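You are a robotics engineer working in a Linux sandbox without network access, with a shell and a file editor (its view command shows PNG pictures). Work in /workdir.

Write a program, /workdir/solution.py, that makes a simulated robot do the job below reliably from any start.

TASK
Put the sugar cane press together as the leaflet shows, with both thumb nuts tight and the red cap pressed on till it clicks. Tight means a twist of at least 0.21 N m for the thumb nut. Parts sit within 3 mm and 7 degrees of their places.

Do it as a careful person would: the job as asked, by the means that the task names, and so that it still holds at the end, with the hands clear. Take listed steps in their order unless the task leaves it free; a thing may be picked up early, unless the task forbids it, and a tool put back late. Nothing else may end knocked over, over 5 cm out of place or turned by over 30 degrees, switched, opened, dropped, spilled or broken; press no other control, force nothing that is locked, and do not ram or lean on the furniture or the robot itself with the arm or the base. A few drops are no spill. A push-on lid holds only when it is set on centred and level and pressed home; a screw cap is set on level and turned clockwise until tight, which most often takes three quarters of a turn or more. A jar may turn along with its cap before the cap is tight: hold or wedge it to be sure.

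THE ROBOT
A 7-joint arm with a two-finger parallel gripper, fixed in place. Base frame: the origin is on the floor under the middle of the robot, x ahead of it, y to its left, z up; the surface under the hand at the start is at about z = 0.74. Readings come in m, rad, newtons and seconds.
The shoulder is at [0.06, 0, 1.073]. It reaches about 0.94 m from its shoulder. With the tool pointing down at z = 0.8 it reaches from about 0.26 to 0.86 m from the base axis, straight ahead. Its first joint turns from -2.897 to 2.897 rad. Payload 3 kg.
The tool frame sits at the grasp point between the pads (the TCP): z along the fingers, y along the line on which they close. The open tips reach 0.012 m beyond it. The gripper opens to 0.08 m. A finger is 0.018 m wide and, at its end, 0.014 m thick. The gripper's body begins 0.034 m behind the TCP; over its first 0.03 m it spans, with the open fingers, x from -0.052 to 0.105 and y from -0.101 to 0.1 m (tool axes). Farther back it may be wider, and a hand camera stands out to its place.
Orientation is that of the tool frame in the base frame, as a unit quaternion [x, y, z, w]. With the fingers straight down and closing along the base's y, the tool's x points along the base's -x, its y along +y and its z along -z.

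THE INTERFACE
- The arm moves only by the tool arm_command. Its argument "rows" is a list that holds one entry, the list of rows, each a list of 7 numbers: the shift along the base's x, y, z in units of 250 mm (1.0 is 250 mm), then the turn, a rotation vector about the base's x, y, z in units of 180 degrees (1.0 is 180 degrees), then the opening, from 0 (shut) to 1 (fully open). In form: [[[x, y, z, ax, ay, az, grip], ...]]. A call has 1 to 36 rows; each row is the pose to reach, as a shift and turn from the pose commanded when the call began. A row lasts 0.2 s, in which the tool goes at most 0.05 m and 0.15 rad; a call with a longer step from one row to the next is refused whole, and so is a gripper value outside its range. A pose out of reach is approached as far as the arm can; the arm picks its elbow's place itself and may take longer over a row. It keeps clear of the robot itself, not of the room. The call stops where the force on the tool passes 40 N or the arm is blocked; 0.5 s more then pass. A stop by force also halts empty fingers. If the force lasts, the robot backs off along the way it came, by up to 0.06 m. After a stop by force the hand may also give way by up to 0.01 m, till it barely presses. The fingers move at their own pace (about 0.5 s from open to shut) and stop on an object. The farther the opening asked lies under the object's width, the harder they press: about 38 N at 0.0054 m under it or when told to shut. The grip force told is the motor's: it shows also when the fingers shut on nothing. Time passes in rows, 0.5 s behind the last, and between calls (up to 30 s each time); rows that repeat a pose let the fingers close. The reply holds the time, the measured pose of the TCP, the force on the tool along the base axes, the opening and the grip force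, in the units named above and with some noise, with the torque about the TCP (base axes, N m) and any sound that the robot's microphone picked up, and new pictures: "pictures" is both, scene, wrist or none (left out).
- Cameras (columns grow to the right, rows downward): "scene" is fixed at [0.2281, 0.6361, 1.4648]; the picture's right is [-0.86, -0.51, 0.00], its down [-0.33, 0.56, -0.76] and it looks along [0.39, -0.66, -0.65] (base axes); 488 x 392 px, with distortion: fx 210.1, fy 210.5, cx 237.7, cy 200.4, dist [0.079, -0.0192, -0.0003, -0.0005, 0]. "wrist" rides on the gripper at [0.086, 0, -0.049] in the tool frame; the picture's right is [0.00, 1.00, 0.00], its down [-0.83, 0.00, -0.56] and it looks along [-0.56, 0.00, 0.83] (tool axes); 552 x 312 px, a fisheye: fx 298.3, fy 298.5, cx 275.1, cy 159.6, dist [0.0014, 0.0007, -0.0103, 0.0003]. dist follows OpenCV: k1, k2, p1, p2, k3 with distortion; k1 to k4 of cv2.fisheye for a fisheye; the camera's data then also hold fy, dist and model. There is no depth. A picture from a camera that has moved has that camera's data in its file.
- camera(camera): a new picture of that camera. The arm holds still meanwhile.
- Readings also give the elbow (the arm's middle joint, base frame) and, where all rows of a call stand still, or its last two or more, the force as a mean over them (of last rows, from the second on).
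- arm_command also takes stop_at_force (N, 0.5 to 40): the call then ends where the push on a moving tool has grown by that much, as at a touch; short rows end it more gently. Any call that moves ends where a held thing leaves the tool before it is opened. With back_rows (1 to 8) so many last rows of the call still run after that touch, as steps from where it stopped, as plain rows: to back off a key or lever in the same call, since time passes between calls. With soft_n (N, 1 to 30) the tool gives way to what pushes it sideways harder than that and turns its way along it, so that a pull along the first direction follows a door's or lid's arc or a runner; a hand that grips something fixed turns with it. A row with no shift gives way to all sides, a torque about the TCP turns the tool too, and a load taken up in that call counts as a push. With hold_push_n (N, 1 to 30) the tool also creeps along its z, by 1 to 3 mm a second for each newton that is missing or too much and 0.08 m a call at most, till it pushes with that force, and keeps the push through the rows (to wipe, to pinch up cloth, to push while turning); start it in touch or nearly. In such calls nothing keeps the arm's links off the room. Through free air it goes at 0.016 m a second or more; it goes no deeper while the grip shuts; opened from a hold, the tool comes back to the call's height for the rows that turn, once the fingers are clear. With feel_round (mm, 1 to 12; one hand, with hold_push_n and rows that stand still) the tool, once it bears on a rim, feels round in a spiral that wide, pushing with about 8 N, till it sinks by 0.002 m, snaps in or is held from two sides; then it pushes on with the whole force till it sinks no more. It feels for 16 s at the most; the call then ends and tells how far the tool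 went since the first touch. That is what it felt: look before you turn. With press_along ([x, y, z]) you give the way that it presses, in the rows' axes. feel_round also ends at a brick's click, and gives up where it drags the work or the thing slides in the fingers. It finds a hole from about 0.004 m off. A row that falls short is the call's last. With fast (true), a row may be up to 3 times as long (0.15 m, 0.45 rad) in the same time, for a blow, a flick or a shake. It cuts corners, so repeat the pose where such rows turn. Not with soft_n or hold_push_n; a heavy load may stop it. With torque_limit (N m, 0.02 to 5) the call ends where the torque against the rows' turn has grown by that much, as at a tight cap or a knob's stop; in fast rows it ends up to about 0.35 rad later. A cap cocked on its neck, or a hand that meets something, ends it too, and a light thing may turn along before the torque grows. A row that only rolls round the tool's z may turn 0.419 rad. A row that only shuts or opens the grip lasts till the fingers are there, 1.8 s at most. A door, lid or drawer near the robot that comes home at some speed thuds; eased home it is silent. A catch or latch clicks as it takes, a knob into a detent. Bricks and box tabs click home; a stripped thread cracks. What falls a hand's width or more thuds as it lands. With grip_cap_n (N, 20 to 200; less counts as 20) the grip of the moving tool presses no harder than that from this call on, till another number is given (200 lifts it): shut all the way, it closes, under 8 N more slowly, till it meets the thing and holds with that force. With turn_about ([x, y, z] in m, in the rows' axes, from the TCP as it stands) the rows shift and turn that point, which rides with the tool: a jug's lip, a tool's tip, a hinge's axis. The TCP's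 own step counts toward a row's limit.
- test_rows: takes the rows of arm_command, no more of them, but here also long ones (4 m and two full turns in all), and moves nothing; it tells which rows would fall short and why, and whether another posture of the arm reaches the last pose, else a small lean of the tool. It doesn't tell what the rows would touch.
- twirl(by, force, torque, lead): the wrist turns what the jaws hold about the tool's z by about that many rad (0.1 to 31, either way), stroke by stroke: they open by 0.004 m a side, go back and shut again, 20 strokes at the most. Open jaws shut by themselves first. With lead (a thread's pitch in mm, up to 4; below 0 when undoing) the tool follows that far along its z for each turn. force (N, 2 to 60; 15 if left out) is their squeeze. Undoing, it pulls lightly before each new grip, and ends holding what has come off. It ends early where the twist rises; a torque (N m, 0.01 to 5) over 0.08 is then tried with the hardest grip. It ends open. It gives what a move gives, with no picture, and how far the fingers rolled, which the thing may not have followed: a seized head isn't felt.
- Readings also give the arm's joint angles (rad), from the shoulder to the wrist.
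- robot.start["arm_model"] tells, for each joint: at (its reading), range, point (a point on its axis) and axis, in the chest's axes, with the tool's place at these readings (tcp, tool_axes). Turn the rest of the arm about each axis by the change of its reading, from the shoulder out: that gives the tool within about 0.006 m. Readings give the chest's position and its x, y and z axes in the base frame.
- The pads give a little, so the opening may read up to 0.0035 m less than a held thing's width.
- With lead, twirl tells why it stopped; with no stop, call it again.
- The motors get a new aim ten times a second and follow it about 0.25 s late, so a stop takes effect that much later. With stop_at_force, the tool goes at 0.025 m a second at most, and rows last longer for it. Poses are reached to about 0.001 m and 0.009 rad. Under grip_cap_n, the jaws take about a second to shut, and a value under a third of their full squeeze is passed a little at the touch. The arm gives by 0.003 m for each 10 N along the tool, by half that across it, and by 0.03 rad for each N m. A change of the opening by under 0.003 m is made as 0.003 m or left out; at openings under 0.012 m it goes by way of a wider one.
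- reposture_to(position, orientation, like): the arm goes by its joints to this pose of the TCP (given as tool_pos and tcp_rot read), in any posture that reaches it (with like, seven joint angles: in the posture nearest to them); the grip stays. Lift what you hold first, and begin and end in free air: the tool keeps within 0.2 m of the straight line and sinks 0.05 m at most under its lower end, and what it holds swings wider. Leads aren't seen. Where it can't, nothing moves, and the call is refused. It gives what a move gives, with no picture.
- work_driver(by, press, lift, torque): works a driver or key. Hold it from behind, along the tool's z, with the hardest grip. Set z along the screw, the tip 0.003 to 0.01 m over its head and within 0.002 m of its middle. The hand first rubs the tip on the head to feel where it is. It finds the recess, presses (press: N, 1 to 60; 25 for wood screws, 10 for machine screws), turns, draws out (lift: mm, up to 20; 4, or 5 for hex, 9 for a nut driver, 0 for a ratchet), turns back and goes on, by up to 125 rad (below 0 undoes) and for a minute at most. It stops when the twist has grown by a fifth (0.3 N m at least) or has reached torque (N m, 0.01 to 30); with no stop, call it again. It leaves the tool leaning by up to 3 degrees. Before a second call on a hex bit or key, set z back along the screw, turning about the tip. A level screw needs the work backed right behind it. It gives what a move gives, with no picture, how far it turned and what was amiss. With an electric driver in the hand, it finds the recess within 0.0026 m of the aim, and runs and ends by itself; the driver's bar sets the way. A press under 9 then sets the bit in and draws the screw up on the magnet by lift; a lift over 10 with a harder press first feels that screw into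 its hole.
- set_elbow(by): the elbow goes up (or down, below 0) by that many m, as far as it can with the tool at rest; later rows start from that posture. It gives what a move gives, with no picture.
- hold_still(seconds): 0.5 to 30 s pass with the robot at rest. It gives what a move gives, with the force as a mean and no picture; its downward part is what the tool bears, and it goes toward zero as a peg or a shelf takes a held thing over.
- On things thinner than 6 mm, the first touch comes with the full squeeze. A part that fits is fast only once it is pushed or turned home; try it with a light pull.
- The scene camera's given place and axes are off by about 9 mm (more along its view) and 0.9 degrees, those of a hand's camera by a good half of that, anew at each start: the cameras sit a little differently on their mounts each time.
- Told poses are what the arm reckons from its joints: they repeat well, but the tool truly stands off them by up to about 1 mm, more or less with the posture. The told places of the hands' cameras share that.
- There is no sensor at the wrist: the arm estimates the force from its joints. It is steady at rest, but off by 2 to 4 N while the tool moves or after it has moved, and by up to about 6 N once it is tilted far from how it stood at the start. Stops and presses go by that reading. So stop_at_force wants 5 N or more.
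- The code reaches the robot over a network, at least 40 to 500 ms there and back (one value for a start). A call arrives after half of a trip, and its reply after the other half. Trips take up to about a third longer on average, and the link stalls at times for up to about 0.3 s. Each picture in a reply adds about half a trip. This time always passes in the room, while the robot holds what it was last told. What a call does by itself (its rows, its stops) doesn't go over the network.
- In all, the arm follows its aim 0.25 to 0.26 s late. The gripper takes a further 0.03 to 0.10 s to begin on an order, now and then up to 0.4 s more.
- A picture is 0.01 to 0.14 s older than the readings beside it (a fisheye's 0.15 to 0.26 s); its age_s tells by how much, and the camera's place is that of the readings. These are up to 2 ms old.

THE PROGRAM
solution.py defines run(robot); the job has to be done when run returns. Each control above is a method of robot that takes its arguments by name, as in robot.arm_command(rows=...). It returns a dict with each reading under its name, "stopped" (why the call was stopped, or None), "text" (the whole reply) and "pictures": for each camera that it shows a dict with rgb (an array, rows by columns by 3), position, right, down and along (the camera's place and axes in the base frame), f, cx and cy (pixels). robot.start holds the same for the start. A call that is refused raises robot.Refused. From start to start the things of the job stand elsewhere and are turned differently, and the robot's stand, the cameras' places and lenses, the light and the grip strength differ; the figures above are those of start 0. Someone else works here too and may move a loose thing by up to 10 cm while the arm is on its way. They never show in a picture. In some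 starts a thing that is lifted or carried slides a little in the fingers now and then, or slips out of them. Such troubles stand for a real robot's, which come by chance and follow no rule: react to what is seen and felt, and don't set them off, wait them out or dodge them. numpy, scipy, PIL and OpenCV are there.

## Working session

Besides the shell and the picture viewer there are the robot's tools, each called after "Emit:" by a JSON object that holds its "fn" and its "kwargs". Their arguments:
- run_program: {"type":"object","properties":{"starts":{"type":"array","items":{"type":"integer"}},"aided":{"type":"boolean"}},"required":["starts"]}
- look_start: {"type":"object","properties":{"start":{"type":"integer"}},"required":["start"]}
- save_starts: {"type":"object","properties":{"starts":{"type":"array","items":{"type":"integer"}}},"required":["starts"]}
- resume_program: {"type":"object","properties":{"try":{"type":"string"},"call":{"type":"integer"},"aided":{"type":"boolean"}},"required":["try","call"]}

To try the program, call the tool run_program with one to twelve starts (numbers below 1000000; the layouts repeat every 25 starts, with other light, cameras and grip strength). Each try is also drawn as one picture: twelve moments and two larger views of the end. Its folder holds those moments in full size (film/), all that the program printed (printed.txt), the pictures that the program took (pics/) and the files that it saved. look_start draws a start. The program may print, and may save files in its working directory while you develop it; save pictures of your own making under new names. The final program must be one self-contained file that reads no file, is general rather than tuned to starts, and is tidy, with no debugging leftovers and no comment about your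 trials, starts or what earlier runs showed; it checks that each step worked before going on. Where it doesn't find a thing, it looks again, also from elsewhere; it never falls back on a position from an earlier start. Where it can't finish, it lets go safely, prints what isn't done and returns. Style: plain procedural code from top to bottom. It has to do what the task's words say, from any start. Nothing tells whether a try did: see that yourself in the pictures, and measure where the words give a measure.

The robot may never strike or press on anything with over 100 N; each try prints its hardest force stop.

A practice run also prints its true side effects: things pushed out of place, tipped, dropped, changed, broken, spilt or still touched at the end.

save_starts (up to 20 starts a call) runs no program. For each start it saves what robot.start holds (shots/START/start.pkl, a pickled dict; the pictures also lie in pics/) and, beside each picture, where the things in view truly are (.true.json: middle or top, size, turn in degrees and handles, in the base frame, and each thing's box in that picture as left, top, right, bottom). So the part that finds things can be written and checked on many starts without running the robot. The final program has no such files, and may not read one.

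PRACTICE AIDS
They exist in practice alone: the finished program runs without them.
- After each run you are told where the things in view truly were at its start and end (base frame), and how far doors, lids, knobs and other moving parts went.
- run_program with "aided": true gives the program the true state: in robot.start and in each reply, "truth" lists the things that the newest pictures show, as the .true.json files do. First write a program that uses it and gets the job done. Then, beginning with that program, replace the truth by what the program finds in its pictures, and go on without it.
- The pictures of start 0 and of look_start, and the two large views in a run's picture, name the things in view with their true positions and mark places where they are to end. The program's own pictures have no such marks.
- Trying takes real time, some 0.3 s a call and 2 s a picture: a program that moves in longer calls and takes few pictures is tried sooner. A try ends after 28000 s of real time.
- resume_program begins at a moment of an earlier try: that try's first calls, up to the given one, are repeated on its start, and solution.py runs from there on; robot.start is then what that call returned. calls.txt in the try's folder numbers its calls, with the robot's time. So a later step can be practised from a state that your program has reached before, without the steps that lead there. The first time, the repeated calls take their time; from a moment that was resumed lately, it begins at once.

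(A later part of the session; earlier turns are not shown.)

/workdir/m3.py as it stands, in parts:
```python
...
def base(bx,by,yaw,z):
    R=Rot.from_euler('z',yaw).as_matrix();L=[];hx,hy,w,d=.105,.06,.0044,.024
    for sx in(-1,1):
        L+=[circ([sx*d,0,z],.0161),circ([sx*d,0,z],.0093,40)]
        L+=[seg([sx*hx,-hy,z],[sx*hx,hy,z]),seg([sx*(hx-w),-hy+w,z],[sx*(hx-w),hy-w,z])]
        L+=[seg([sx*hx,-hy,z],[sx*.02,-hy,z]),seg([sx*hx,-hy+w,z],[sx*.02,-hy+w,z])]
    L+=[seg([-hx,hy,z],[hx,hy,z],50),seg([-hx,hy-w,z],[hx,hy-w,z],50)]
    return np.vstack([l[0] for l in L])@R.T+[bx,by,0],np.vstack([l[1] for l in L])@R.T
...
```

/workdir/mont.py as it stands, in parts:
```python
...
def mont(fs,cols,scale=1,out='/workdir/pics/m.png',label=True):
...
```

View /workdir/runs/050_start201/film.png

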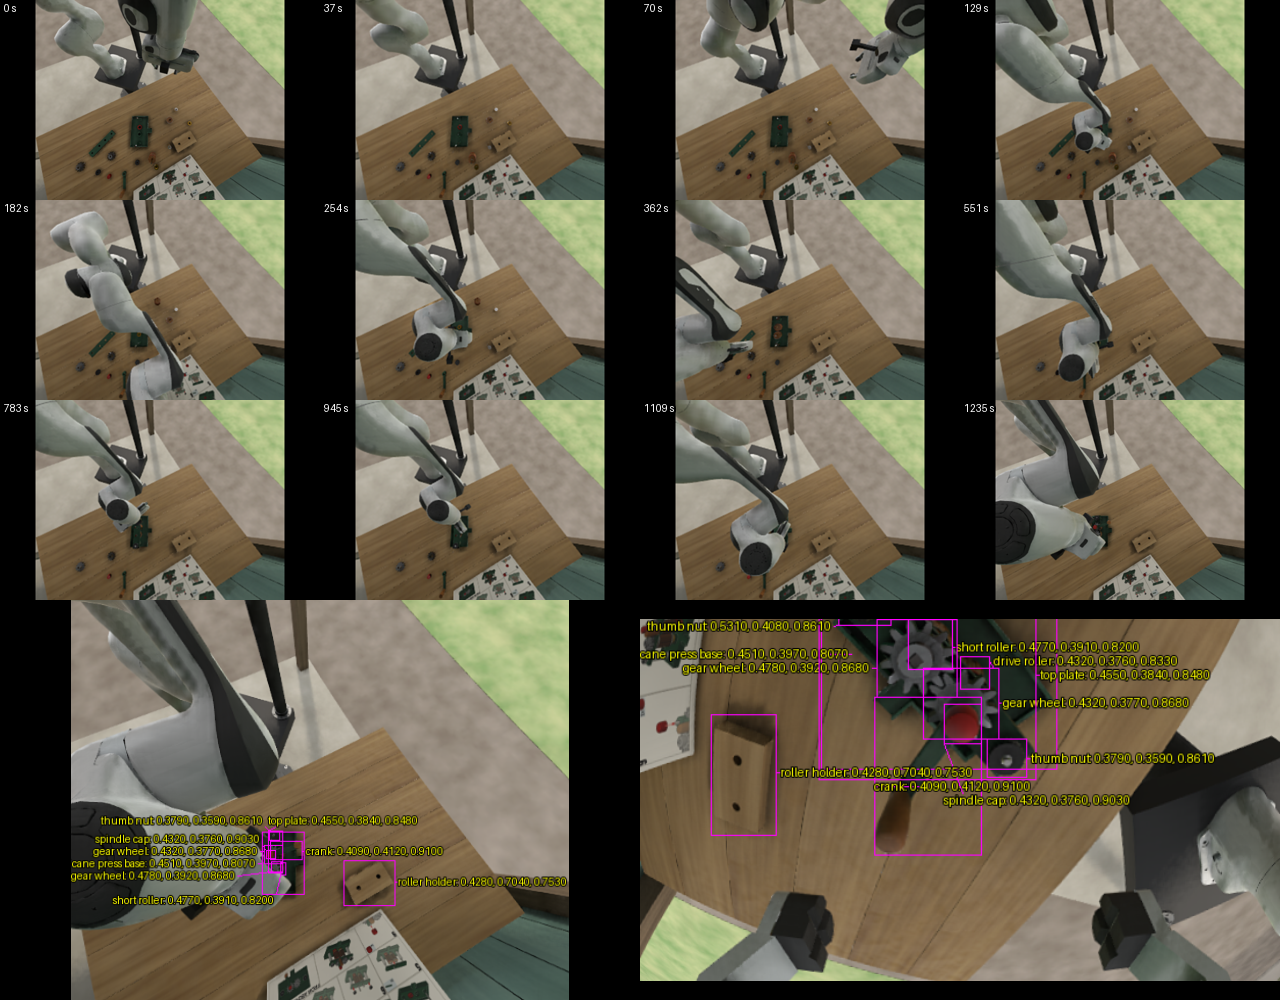

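View /workdir/runs/050_start204/film.png

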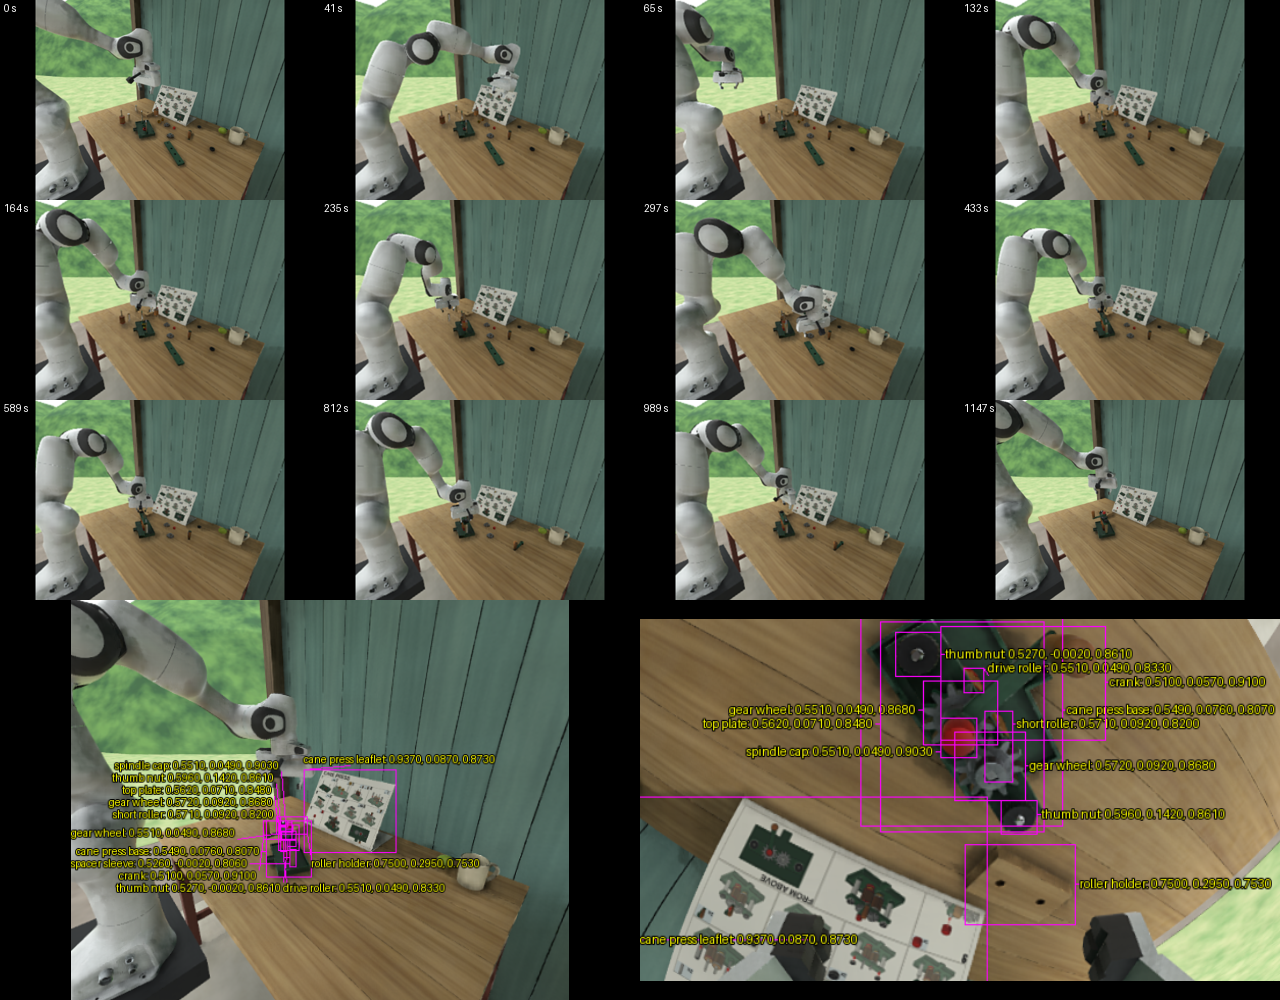

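```bash
cd /workdir && cat > chk050.py <<'EOF'
import numpy as np
# start: base(x,y,yaw); short, drive, plate, gearS, gearD, crank, nuts, cap (x,y,z,yaw)
D={
200:((.634,-.002,-85),dict(short=(.645,.023,.82,5),drive=(.65,-.024,.833,-160),plate=(.648,0,.848,-85),gs=(.646,.024,.868,-175),gd=(.65,-.024,.868,110),crank=(.61,-.039,.909,-160),n1=(.641,.079,.861,0),n2=(.655,-.08,.861,0),cap=(.65,-.024,.903,0))),
201:((.451,.397,-162),dict(short=(.477,.391,.82,18),drive=(.432,.376,.833,-57),plate=(.455,.384,.848,-162),gs=(.478,.392,.868,-162),gd=(.432,.377,.868,-147),crank=(.409,.412,.91,124),n1=(.531,.408,.861,0),n2=(.379,.359,.861,0),cap=(.432,.376,.903,0))),
202:((.645,.185,-97),dict(short=(.662,.207,.82,83),drive=(.657,.16,.833,9),plate=(.659,.184,.848,83),gs=(.662,.207,.868,83),gd=(.657,.16,.868,99),crank=(.614,.153,.909,-171),n1=(.668,.263,.861,0),n2=(.65,.104,.861,0),cap=(.656,.16,.903,0))),
203:((.635,.15,-90),dict(short=(.649,.173,.82,90),drive=(.649,.126,.833,-166),plate=(.65,.15,.848,90),gs=(.649,.174,.868,-90),gd=(.649,.126,.868,-165),crank=(.608,.116,.91,-166),n1=(.65,.23,.861,0),n2=(.649,.07,.861,0),cap=(.649,.126,.903,0))),
204:((.549,.076,-116),dict(short=(.571,.092,.82,-116),drive=(.551,.049,.833,78),plate=(.562,.071,.848,65),gs=(.572,.092,.868,-115),gd=(.551,.049,.868,168),crank=(.51,.057,.91,168),n1=(.596,.142,.861,0),n2=(.527,-.002,.861,0),cap=(.551,.049,.903,0))),
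205:((.581,-.285,-146),dict(short=(.609,-.284,.82,-55),drive=(.569,-.31,.833,49),plate=(.589,-.297,.848,34),gs=(.609,-.284,.868,34),gd=(.569,-.31,.868,49),crank=(.537,-.283,.91,139),n1=(.655,-.252,.861,0),n2=(.523,-.341,.861,0),cap=(.569,-.31,.903,0))),
206:((.644,.077,-86),dict(short=(.656,.103,.82,4),drive=(.659,.055,.833,-71),plate=(.658,.078,.848,-86),gs=(.657,.103,.868,5),gd=(.659,.055,.868,19),crank=(.619,.041,.909,-161),n1=(.652,.158,.861,0),n2=(.663,-.002,.861,0),cap=(.659,.055,.903,0))),
207:((.5,.19,-81),dict(short=(.51,.216,.82,-171),drive=(.517,.169,.833,113),plate=(.513,.193,.848,-82),gs=(.51,.216,.868,-171),gd=(.517,.169,.868,-67),crank=(.478,.152,.909,-157),n1=(.502,.271,.861,0),n2=(.526,.113,.861,0),cap=(.517,.169,.903,0))),
208:((.653,.172,13),dict(short=(.626,.18,.82,-78),drive=(.674,.191,.833,117),plate=(.65,.186,.848,13),gs=(.626,.181,.868,102),gd=(.674,.191,.868,-63),crank=(.693,.154,.91,-62),n1=(.572,.168,.861,0),n2=(.728,.203,.861,0),cap=(.674,.191,.903,0))),
209:((.636,.1,-90),dict(short=(.649,.124,.82,0),drive=(.65,.076,.833,105),plate=(.649,.1,.848,90),gs=(.649,.124,.868,-180),gd=(.65,.076,.868,16),crank=(.609,.065,.909,-165),n1=(.65,.18,.861,0),n2=(.649,.02,.861,0),cap=(.65,.076,.903,0))),
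210:((.48,-.343,123),dict(short=(.48,-.37,.82,32),drive=(.455,-.33,.833,-131),plate=(.468,-.351,.848,122),gs=(.48,-.37,.868,32),gd=(.455,-.33,.868,139),crank=(.483,-.298,.909,49),n1=(.511,-.418,.861,0),n2=(.425,-.283,.861,0),cap=(.455,-.33,.903,0))),
211:((.67,.021,1),dict(short=(.645,.034,.82,-179),drive=(.694,.035,.833,-73),plate=(.669,.034,.848,1),gs=(.645,.034,.868,-88),gd=(.693,.035,.868,-163),crank=(.704,-.007,.91,-75),n1=(.59,.033,.861,0),n2=(.75,.037,.861,0),cap=(.693,.034,.903,0))),
}
a=np.radians(-75)
W=dict(short=(-24,0,820,0,90),drive=(24,0,833,15,90),plate=(0,0,848,0,180),gs=(-24,0,868,0,90),gd=(24,0,868,15,90),crank=(24+41.7*np.cos(a),41.7*np.sin(a),909.5,-75,360),n1=(-80,0,861,0,0),n2=(80,0,861,0,0),cap=(24,0,903,0,0))
def check(D):
  for s,((x,y,t),P) in D.items():
    c,n=np.cos(np.radians(t)),np.sin(np.radians(t)); R=np.array([[c,-n],[n,c]])
    o=np.array([x,y])*1000+R@(0,14); dm=[];da=[]
    for k,(px,py,pz,pt) in P.items():
        w=W[k]; l=R.T@(np.array([px,py])*1000-o)
        dm.append(np.linalg.norm([l[0]-w[0],l[1]-w[1],pz*1000-w[2]]))
        da.append(abs((pt-t-w[3]+w[4]/2)%w[4]-w[4]/2) if w[4] else 0)
    print(s,'worst %.1f mm (%s), %.0f deg'%(max(dm),list(P)[int(np.argmax(dm))],max(da)))
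if __name__=='__main__': check(D)
EOF
python3 chk050.py; for s in 200 202 203 204 205 207; do echo $s $(ls runs/050_start$s/pics/*wrist.png | wc -l); done; cat mont.py; ls runs/050_start200/pics | head; sed -n 1,12p runs/050_start200/calls.txt
```

```text
200 worst 1.0 mm (crank), 0 deg
201 worst 1.2 mm (crank), 1 deg
202 worst 1.2 mm (drive), 1 deg
203 worst 1.2 mm (crank), 1 deg
204 worst 1.2 mm (short), 1 deg
205 worst 0.9 mm (short), 1 deg
206 worst 1.4 mm (crank), 1 deg
207 worst 1.6 mm (crank), 1 deg
208 worst 0.9 mm (gs), 1 deg
209 worst 1.0 mm (n2), 1 deg
210 worst 1.6 mm (crank), 1 deg
211 worst 2.7 mm (crank), 1 deg
200 127
202 110
203 108
204 117
205 119
207 115
import sys,cv2,numpy as np
def mont(fs,cols,scale=1,out='/workdir/pics/m.png',label=True):
    ims=[]
    for f in fs:
        im=cv2.imread(f) if isinstance(f,str) else f
        im=cv2.resize(im,None,fx=scale,fy=scale,interpolation=cv2.INTER_CUBIC)
        if label and isinstance(f,str): cv2.putText(im,f.split('/')[-1][:-4],(3,14),0,0.5,(0,255,255),1)
        ims.append(im)
    h=max(i.shape[0] for i in ims);w=max(i.shape[1] for i in ims)
    ims=[cv2.copyMakeBorder(i,0,h-i.shape[0],0,w-i.shape[1],0) for i in ims]
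    while len(ims)%cols: ims.append(np.zeros_like(ims[0]))
    cv2.imwrite(out,np.vstack([np.hstack(ims[i:i+cols]) for i in range(0,len(ims),cols)]))
if __name__=='__main__':
    mont(sys.argv[3:],int(sys.argv[1]),float(sys.argv[2]))
000_scene.json
000_scene.png
000_wrist.json
000_wrist.png
002_wrist.json
002_wrist.png
006_wrist.json
006_wrist.png
009_wrist.json
009_wrist.png
1 2.4 s arm_command
2 3.3 s arm_command
3 8.3 s arm_command
4 9.9 s arm_command
5 10.9 s arm_command
6 14.3 s arm_command
7 15.2 s arm_command
8 18.6 s arm_command
9 19.6 s arm_command
10 23.0 s arm_command
11 23.9 s arm_command
12 27.9 s arm_command
```

```bash
cd /workdir && cat replay.py | head -60; cat lv.py | head -30
```

```text
from off import *
import os
def pic(run,n):
    f=f'runs/{run}/pics/{n:03d}_wrist';d=json.load(open(f+'.json'));d['rgb']=cv2.imread(f+'.png')[:,:,::-1]
    d.setdefault('f',d.get('fx'));return d
def nums(run): return sorted(int(os.path.basename(f)[:3]) for f in glob.glob(f'runs/{run}/pics/*wrist.png'))
def setup(run):
    f=f'pics/setup_{run}.pkl';N=nums(run)[1:21]
    if os.path.exists(f): state.update(pickle.load(open(f,'rb')))
    else:
        state['mount']=np.zeros(6);V=[mkview(pic(run,n)) for n in N[1:]]
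        base=calibrate(V[::-1]);V=[mounted(v,state['mount']) for v in V];learn_wood(V[:4],base)
        state['base']={"kind":"base","pose":base,"seat":np.eye(4)};state['things']=[state['base']]
        pickle.dump({k:state[k] for k in('mount','wood','base','things')},open(f,'wb'))
    return [mkview(pic(run,n)) for n in N[1:]]
def show(t): return f"{t['kind']} {middle_of(t)*1000-(0,0,740)} up {t['pose'][2,2]:.2f} agree {t['agree']:.2f} score {t.get('score',0):.2f} ev {t.get('evidence',0):.0f}"
# usage: lv.py rundir cols scale half n1 n2r n3.k ...   (half=0: whole picture; r: no overlay)
from off import *
if __name__=='__main__':
    L=logs(sys.argv[1]);ims=[];half=int(sys.argv[4])
    for n in sys.argv[5:]:
        raw=n.endswith('r');n=n.rstrip('r');k=-1
        if '.' in n: n,k=n.split('.');k=int(k)
        l=[x for x in L if x['n']==int(n)][0];state['mount']=l['mount'];v=vw(l['views'][k]);sc=float(sys.argv[3])
        items=[(SHAPES[l['kind']],l['pose'])] if l['kind'] in SHAPES else []
        im=draw(v,[] if raw else items,sc,half,at=middle_of(l))
        cv2.putText(im,f"{l['n']} {l['tag']}",(3,14),0,.5,(255,255,255));ims.append(im)
    mont(ims,int(sys.argv[2]),1)
```

```bash
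cd /workdir && for s in 200 204; do echo == $s; ls runs/050_start$s/pics/*wrist.png | sed 's/.*\///;s/_wrist.png//' | tr '\n' ' '; echo; grep twirl runs/050_start$s/calls.txt | head -1; done
python3 - <<'EOF'
import glob,os
from mont import mont
def rng(s,a,b): return [f for f in sorted(glob.glob(f'runs/050_start{s}/pics/*wrist.png')) if a<=int(os.path.basename(f)[:3])<=b]
mont(rng(200,196,262)[:20],4,0.62,'/workdir/pics/m200.png')
mont(rng(204,228,292)[:20],4,0.62,'/workdir/pics/m204.png')
EOF
```

```text
== 200
000 002 006 009 011 014 017 019 022 024 027 029 032 034 037 039 042 044 047 049 052 055 057 063 067 074 077 079 086 090 098 100 103 106 113 116 124 127 131 138 143 149 153 155 161 164 171 173 175 181 183 192 194 196 202 206 212 216 218 224 226 228 231 236 238 240 250 253 255 257 271 279 281 283 288 290 296 298 300 302 304 309 311 314 316 321 323 325 331 333 336 342 344 379 381 383 388 390 425 427 429 431 433 439 441 447 449 451 453 455 460 462 470 473 475 481 483 489 491 496 498 505 508 510 516 518 524 
310 646.7 s twirl
== 204
000 002 006 009 011 014 017 019 022 024 027 029 032 034 037 039 042 044 047 049 052 055 057 064 067 077 079 082 090 092 100 103 106 112 115 121 124 126 133 135 142 144 146 152 154 163 166 168 173 176 182 185 187 195 197 199 201 204 210 212 214 217 224 226 229 236 238 273 275 279 282 287 289 296 300 306 312 319 321 327 329 364 366 368 370 376 381 383 385 390 396 398 400 402 407 409 415 417 419 421 423 429 431 437 439 441 448 450 456 462 464 466 468 470 475 477 485 
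210 432.6 s twirl
```

View /workdir/pics/m200.png

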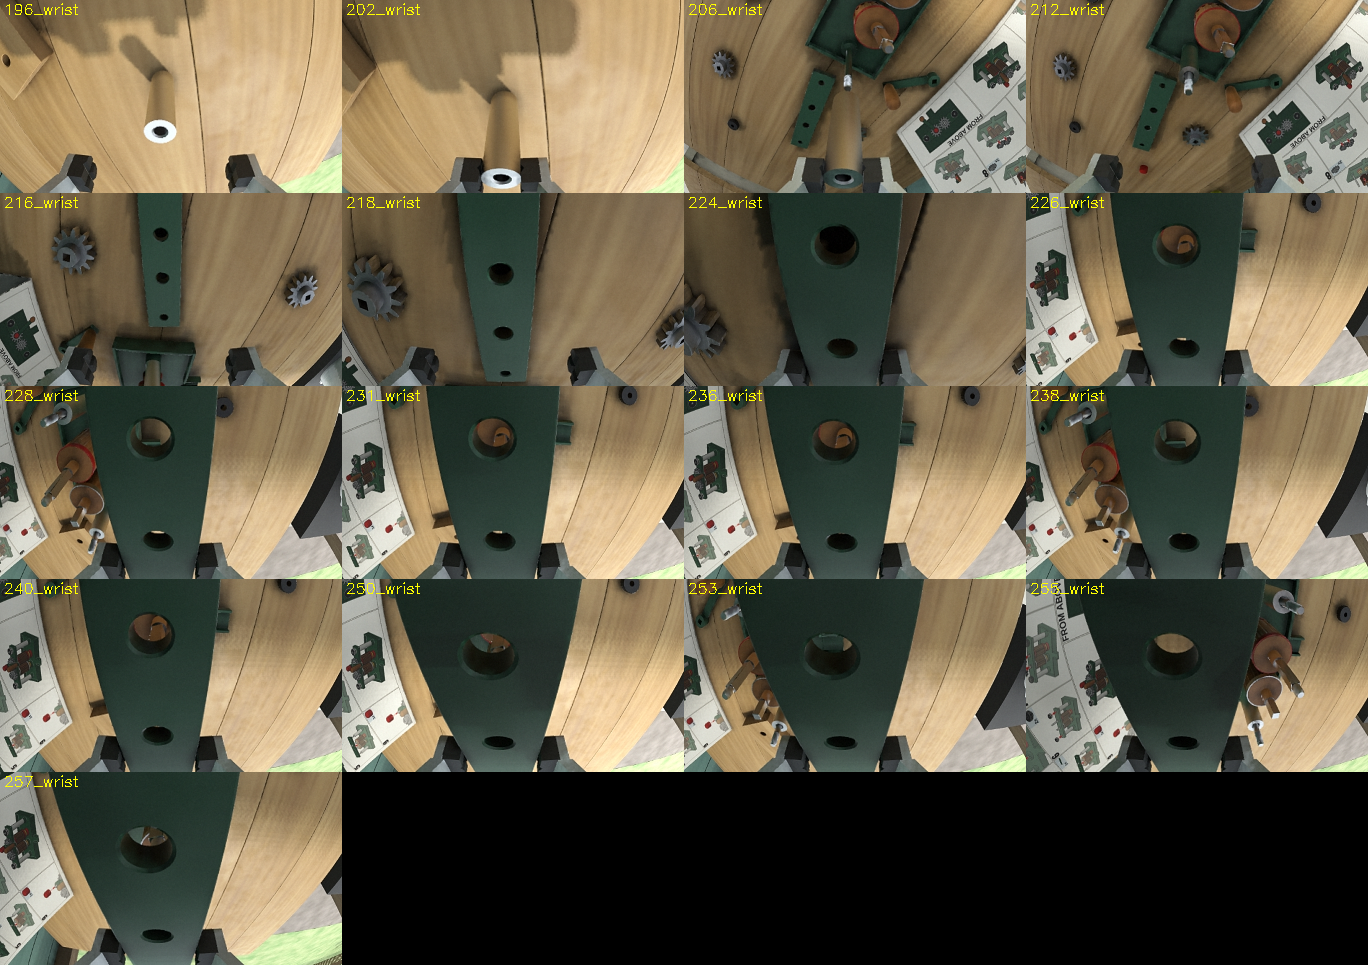

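View /workdir/pics/m204.png

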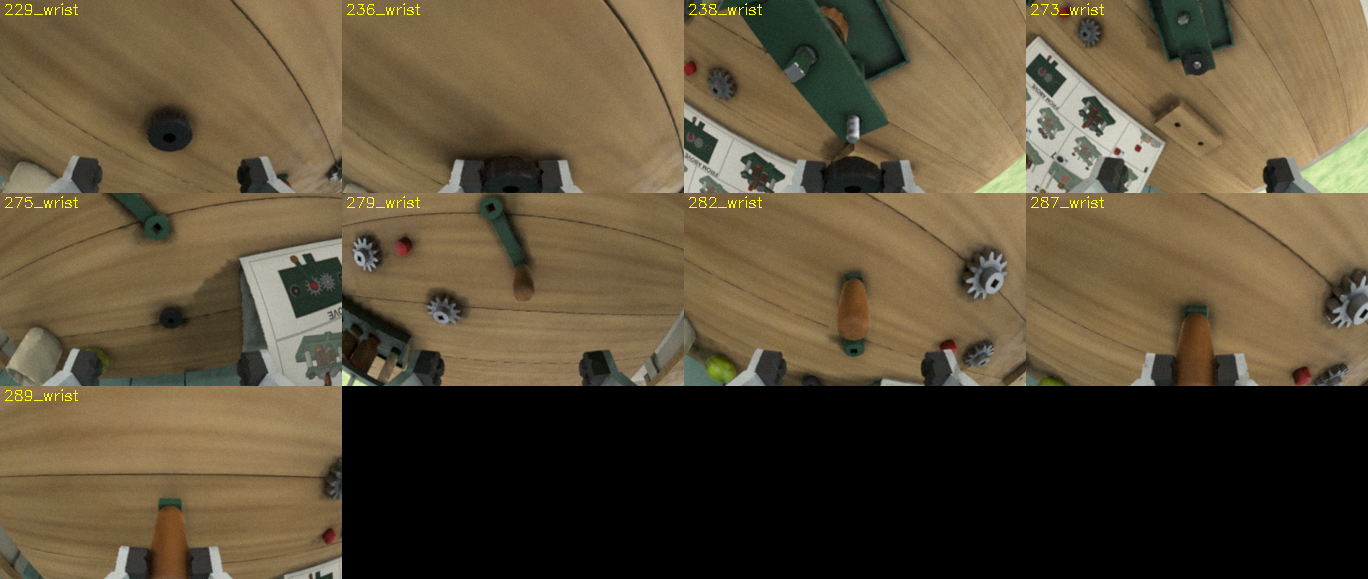

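```bash
cd /workdir && python3 - <<'EOF'
import glob,os
from mont import mont
def rng(s,a,b): return [f for f in sorted(glob.glob(f'runs/050_start{s}/pics/*wrist.png')) if a<=int(os.path.basename(f)[:3])<=b]
mont(rng(204,360,490)[:36],6,0.45,'/workdir/pics/m204.png')
for s in (202,203,205,207):
    mont(rng(s,57,600),12,0.24,f'/workdir/pics/m{s}.png')
EOF
```

```text
(no output)
```

View /workdir/pics/m204.png

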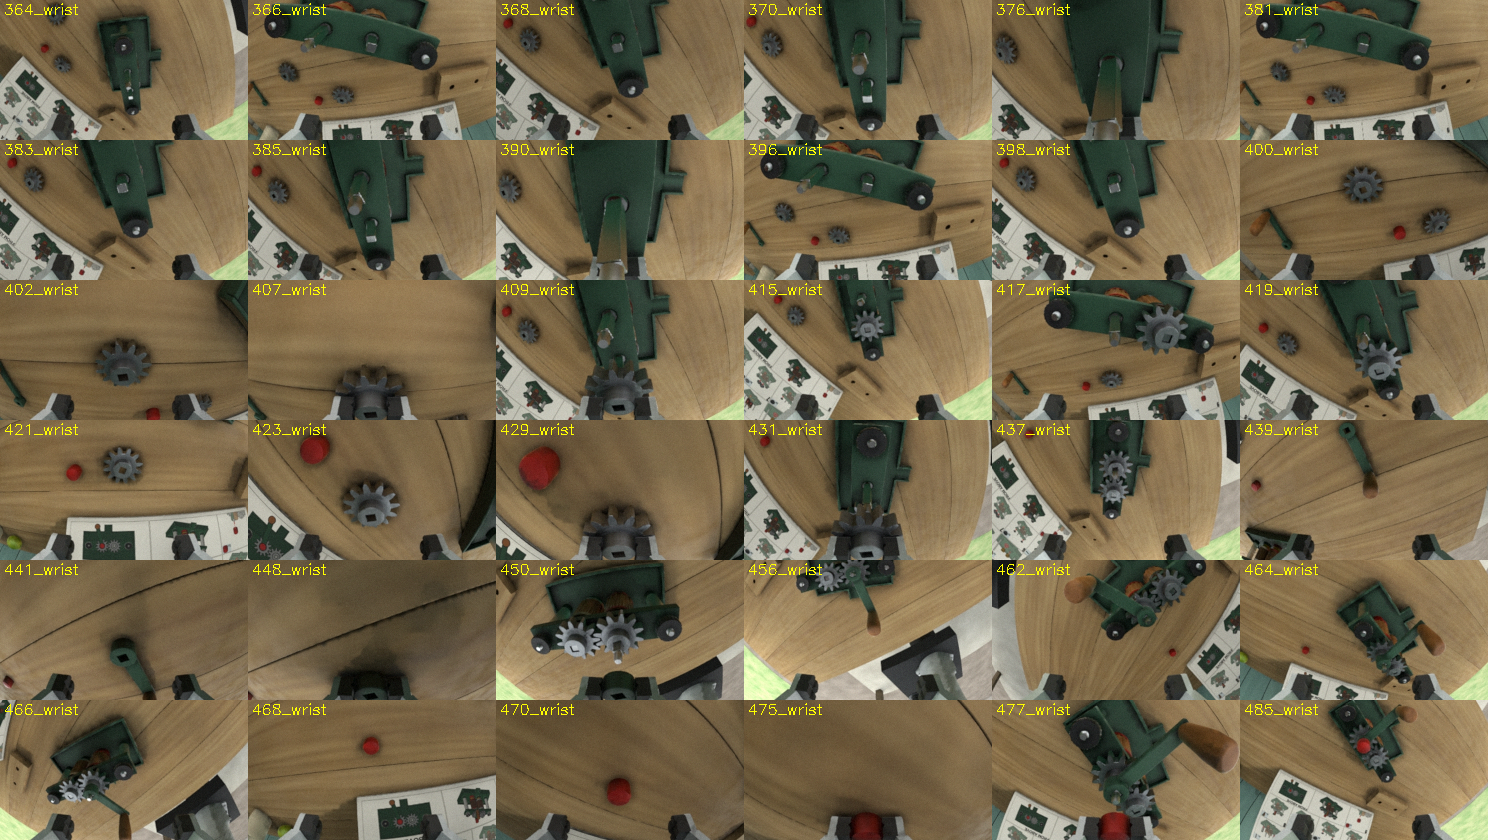

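View /workdir/pics/m202.png

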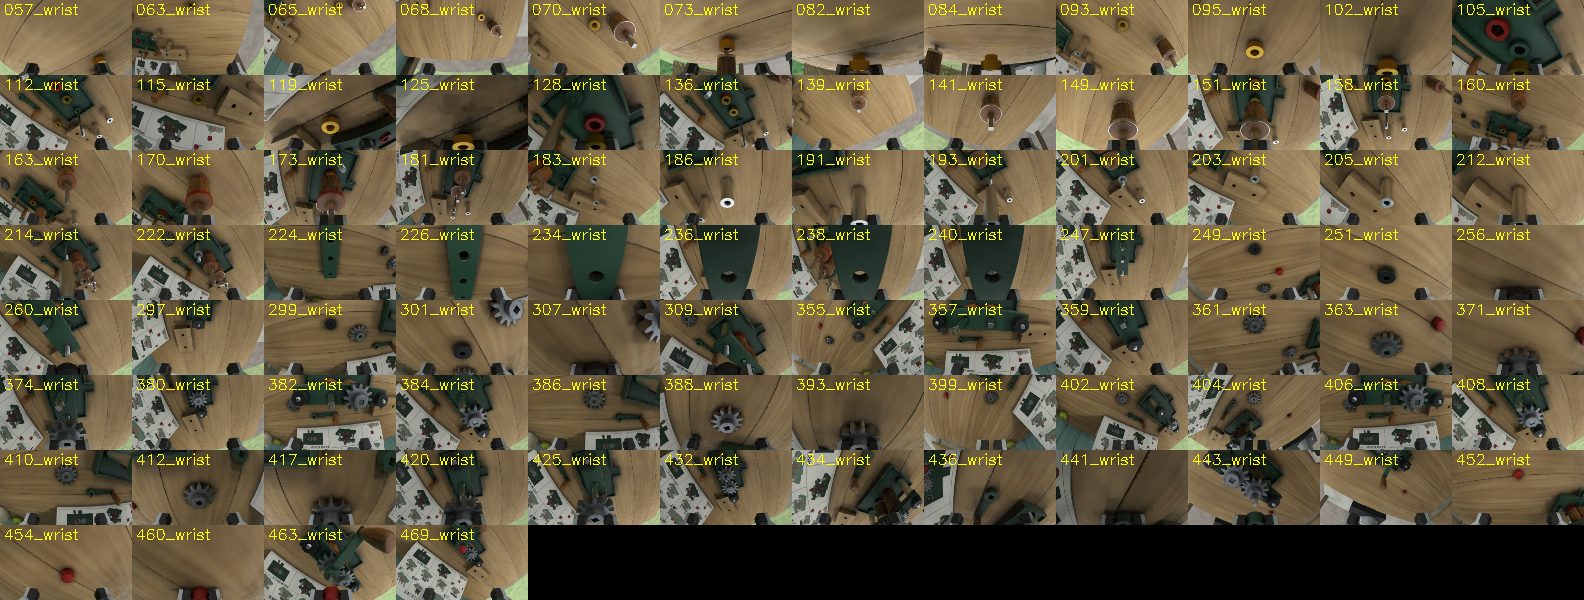

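View /workdir/pics/m207.png

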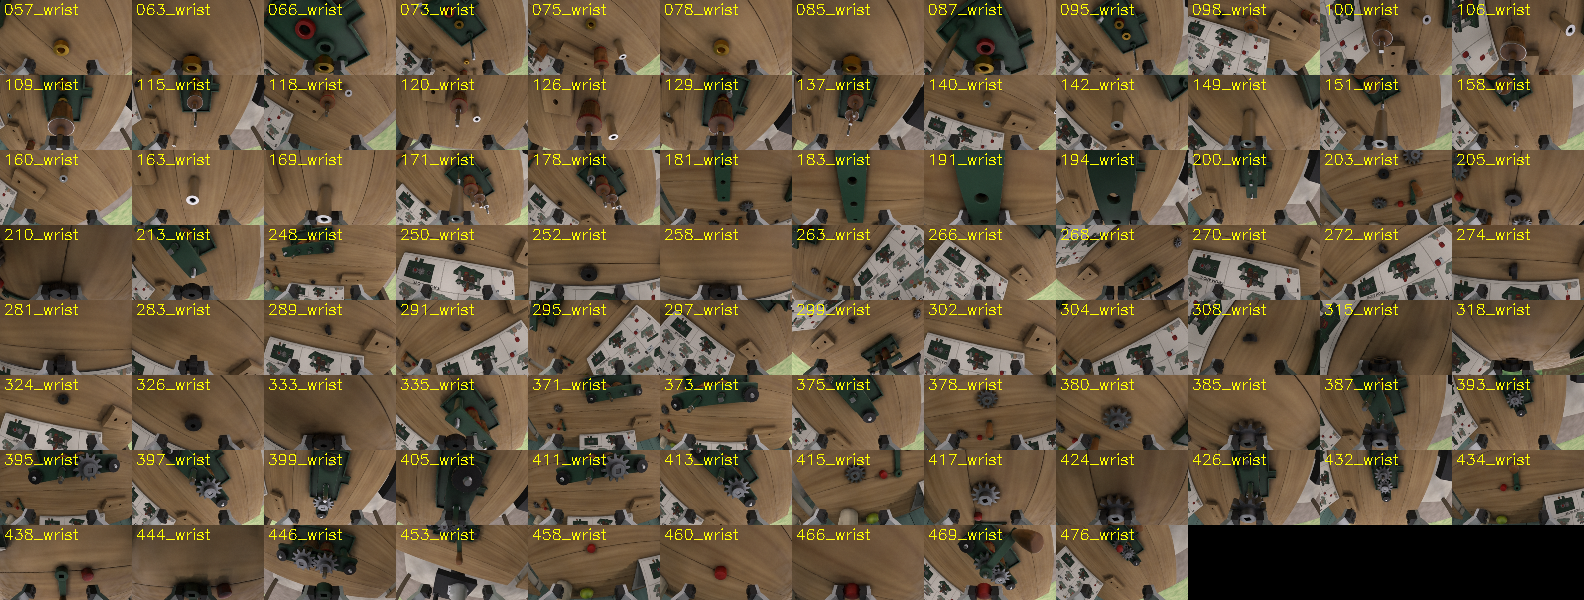

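```bash
cd /workdir && python3 - <<'EOF'
import glob,os
from mont import mont
def rng(s,a,b): return [f for f in sorted(glob.glob(f'runs/050_start{s}/pics/*wrist.png')) if a<=int(os.path.basename(f)[:3])<=b]
mont(rng(202,52,102)[:12],4,0.62,'/workdir/pics/m202.png')
EOF
```

```text
(no output)
```

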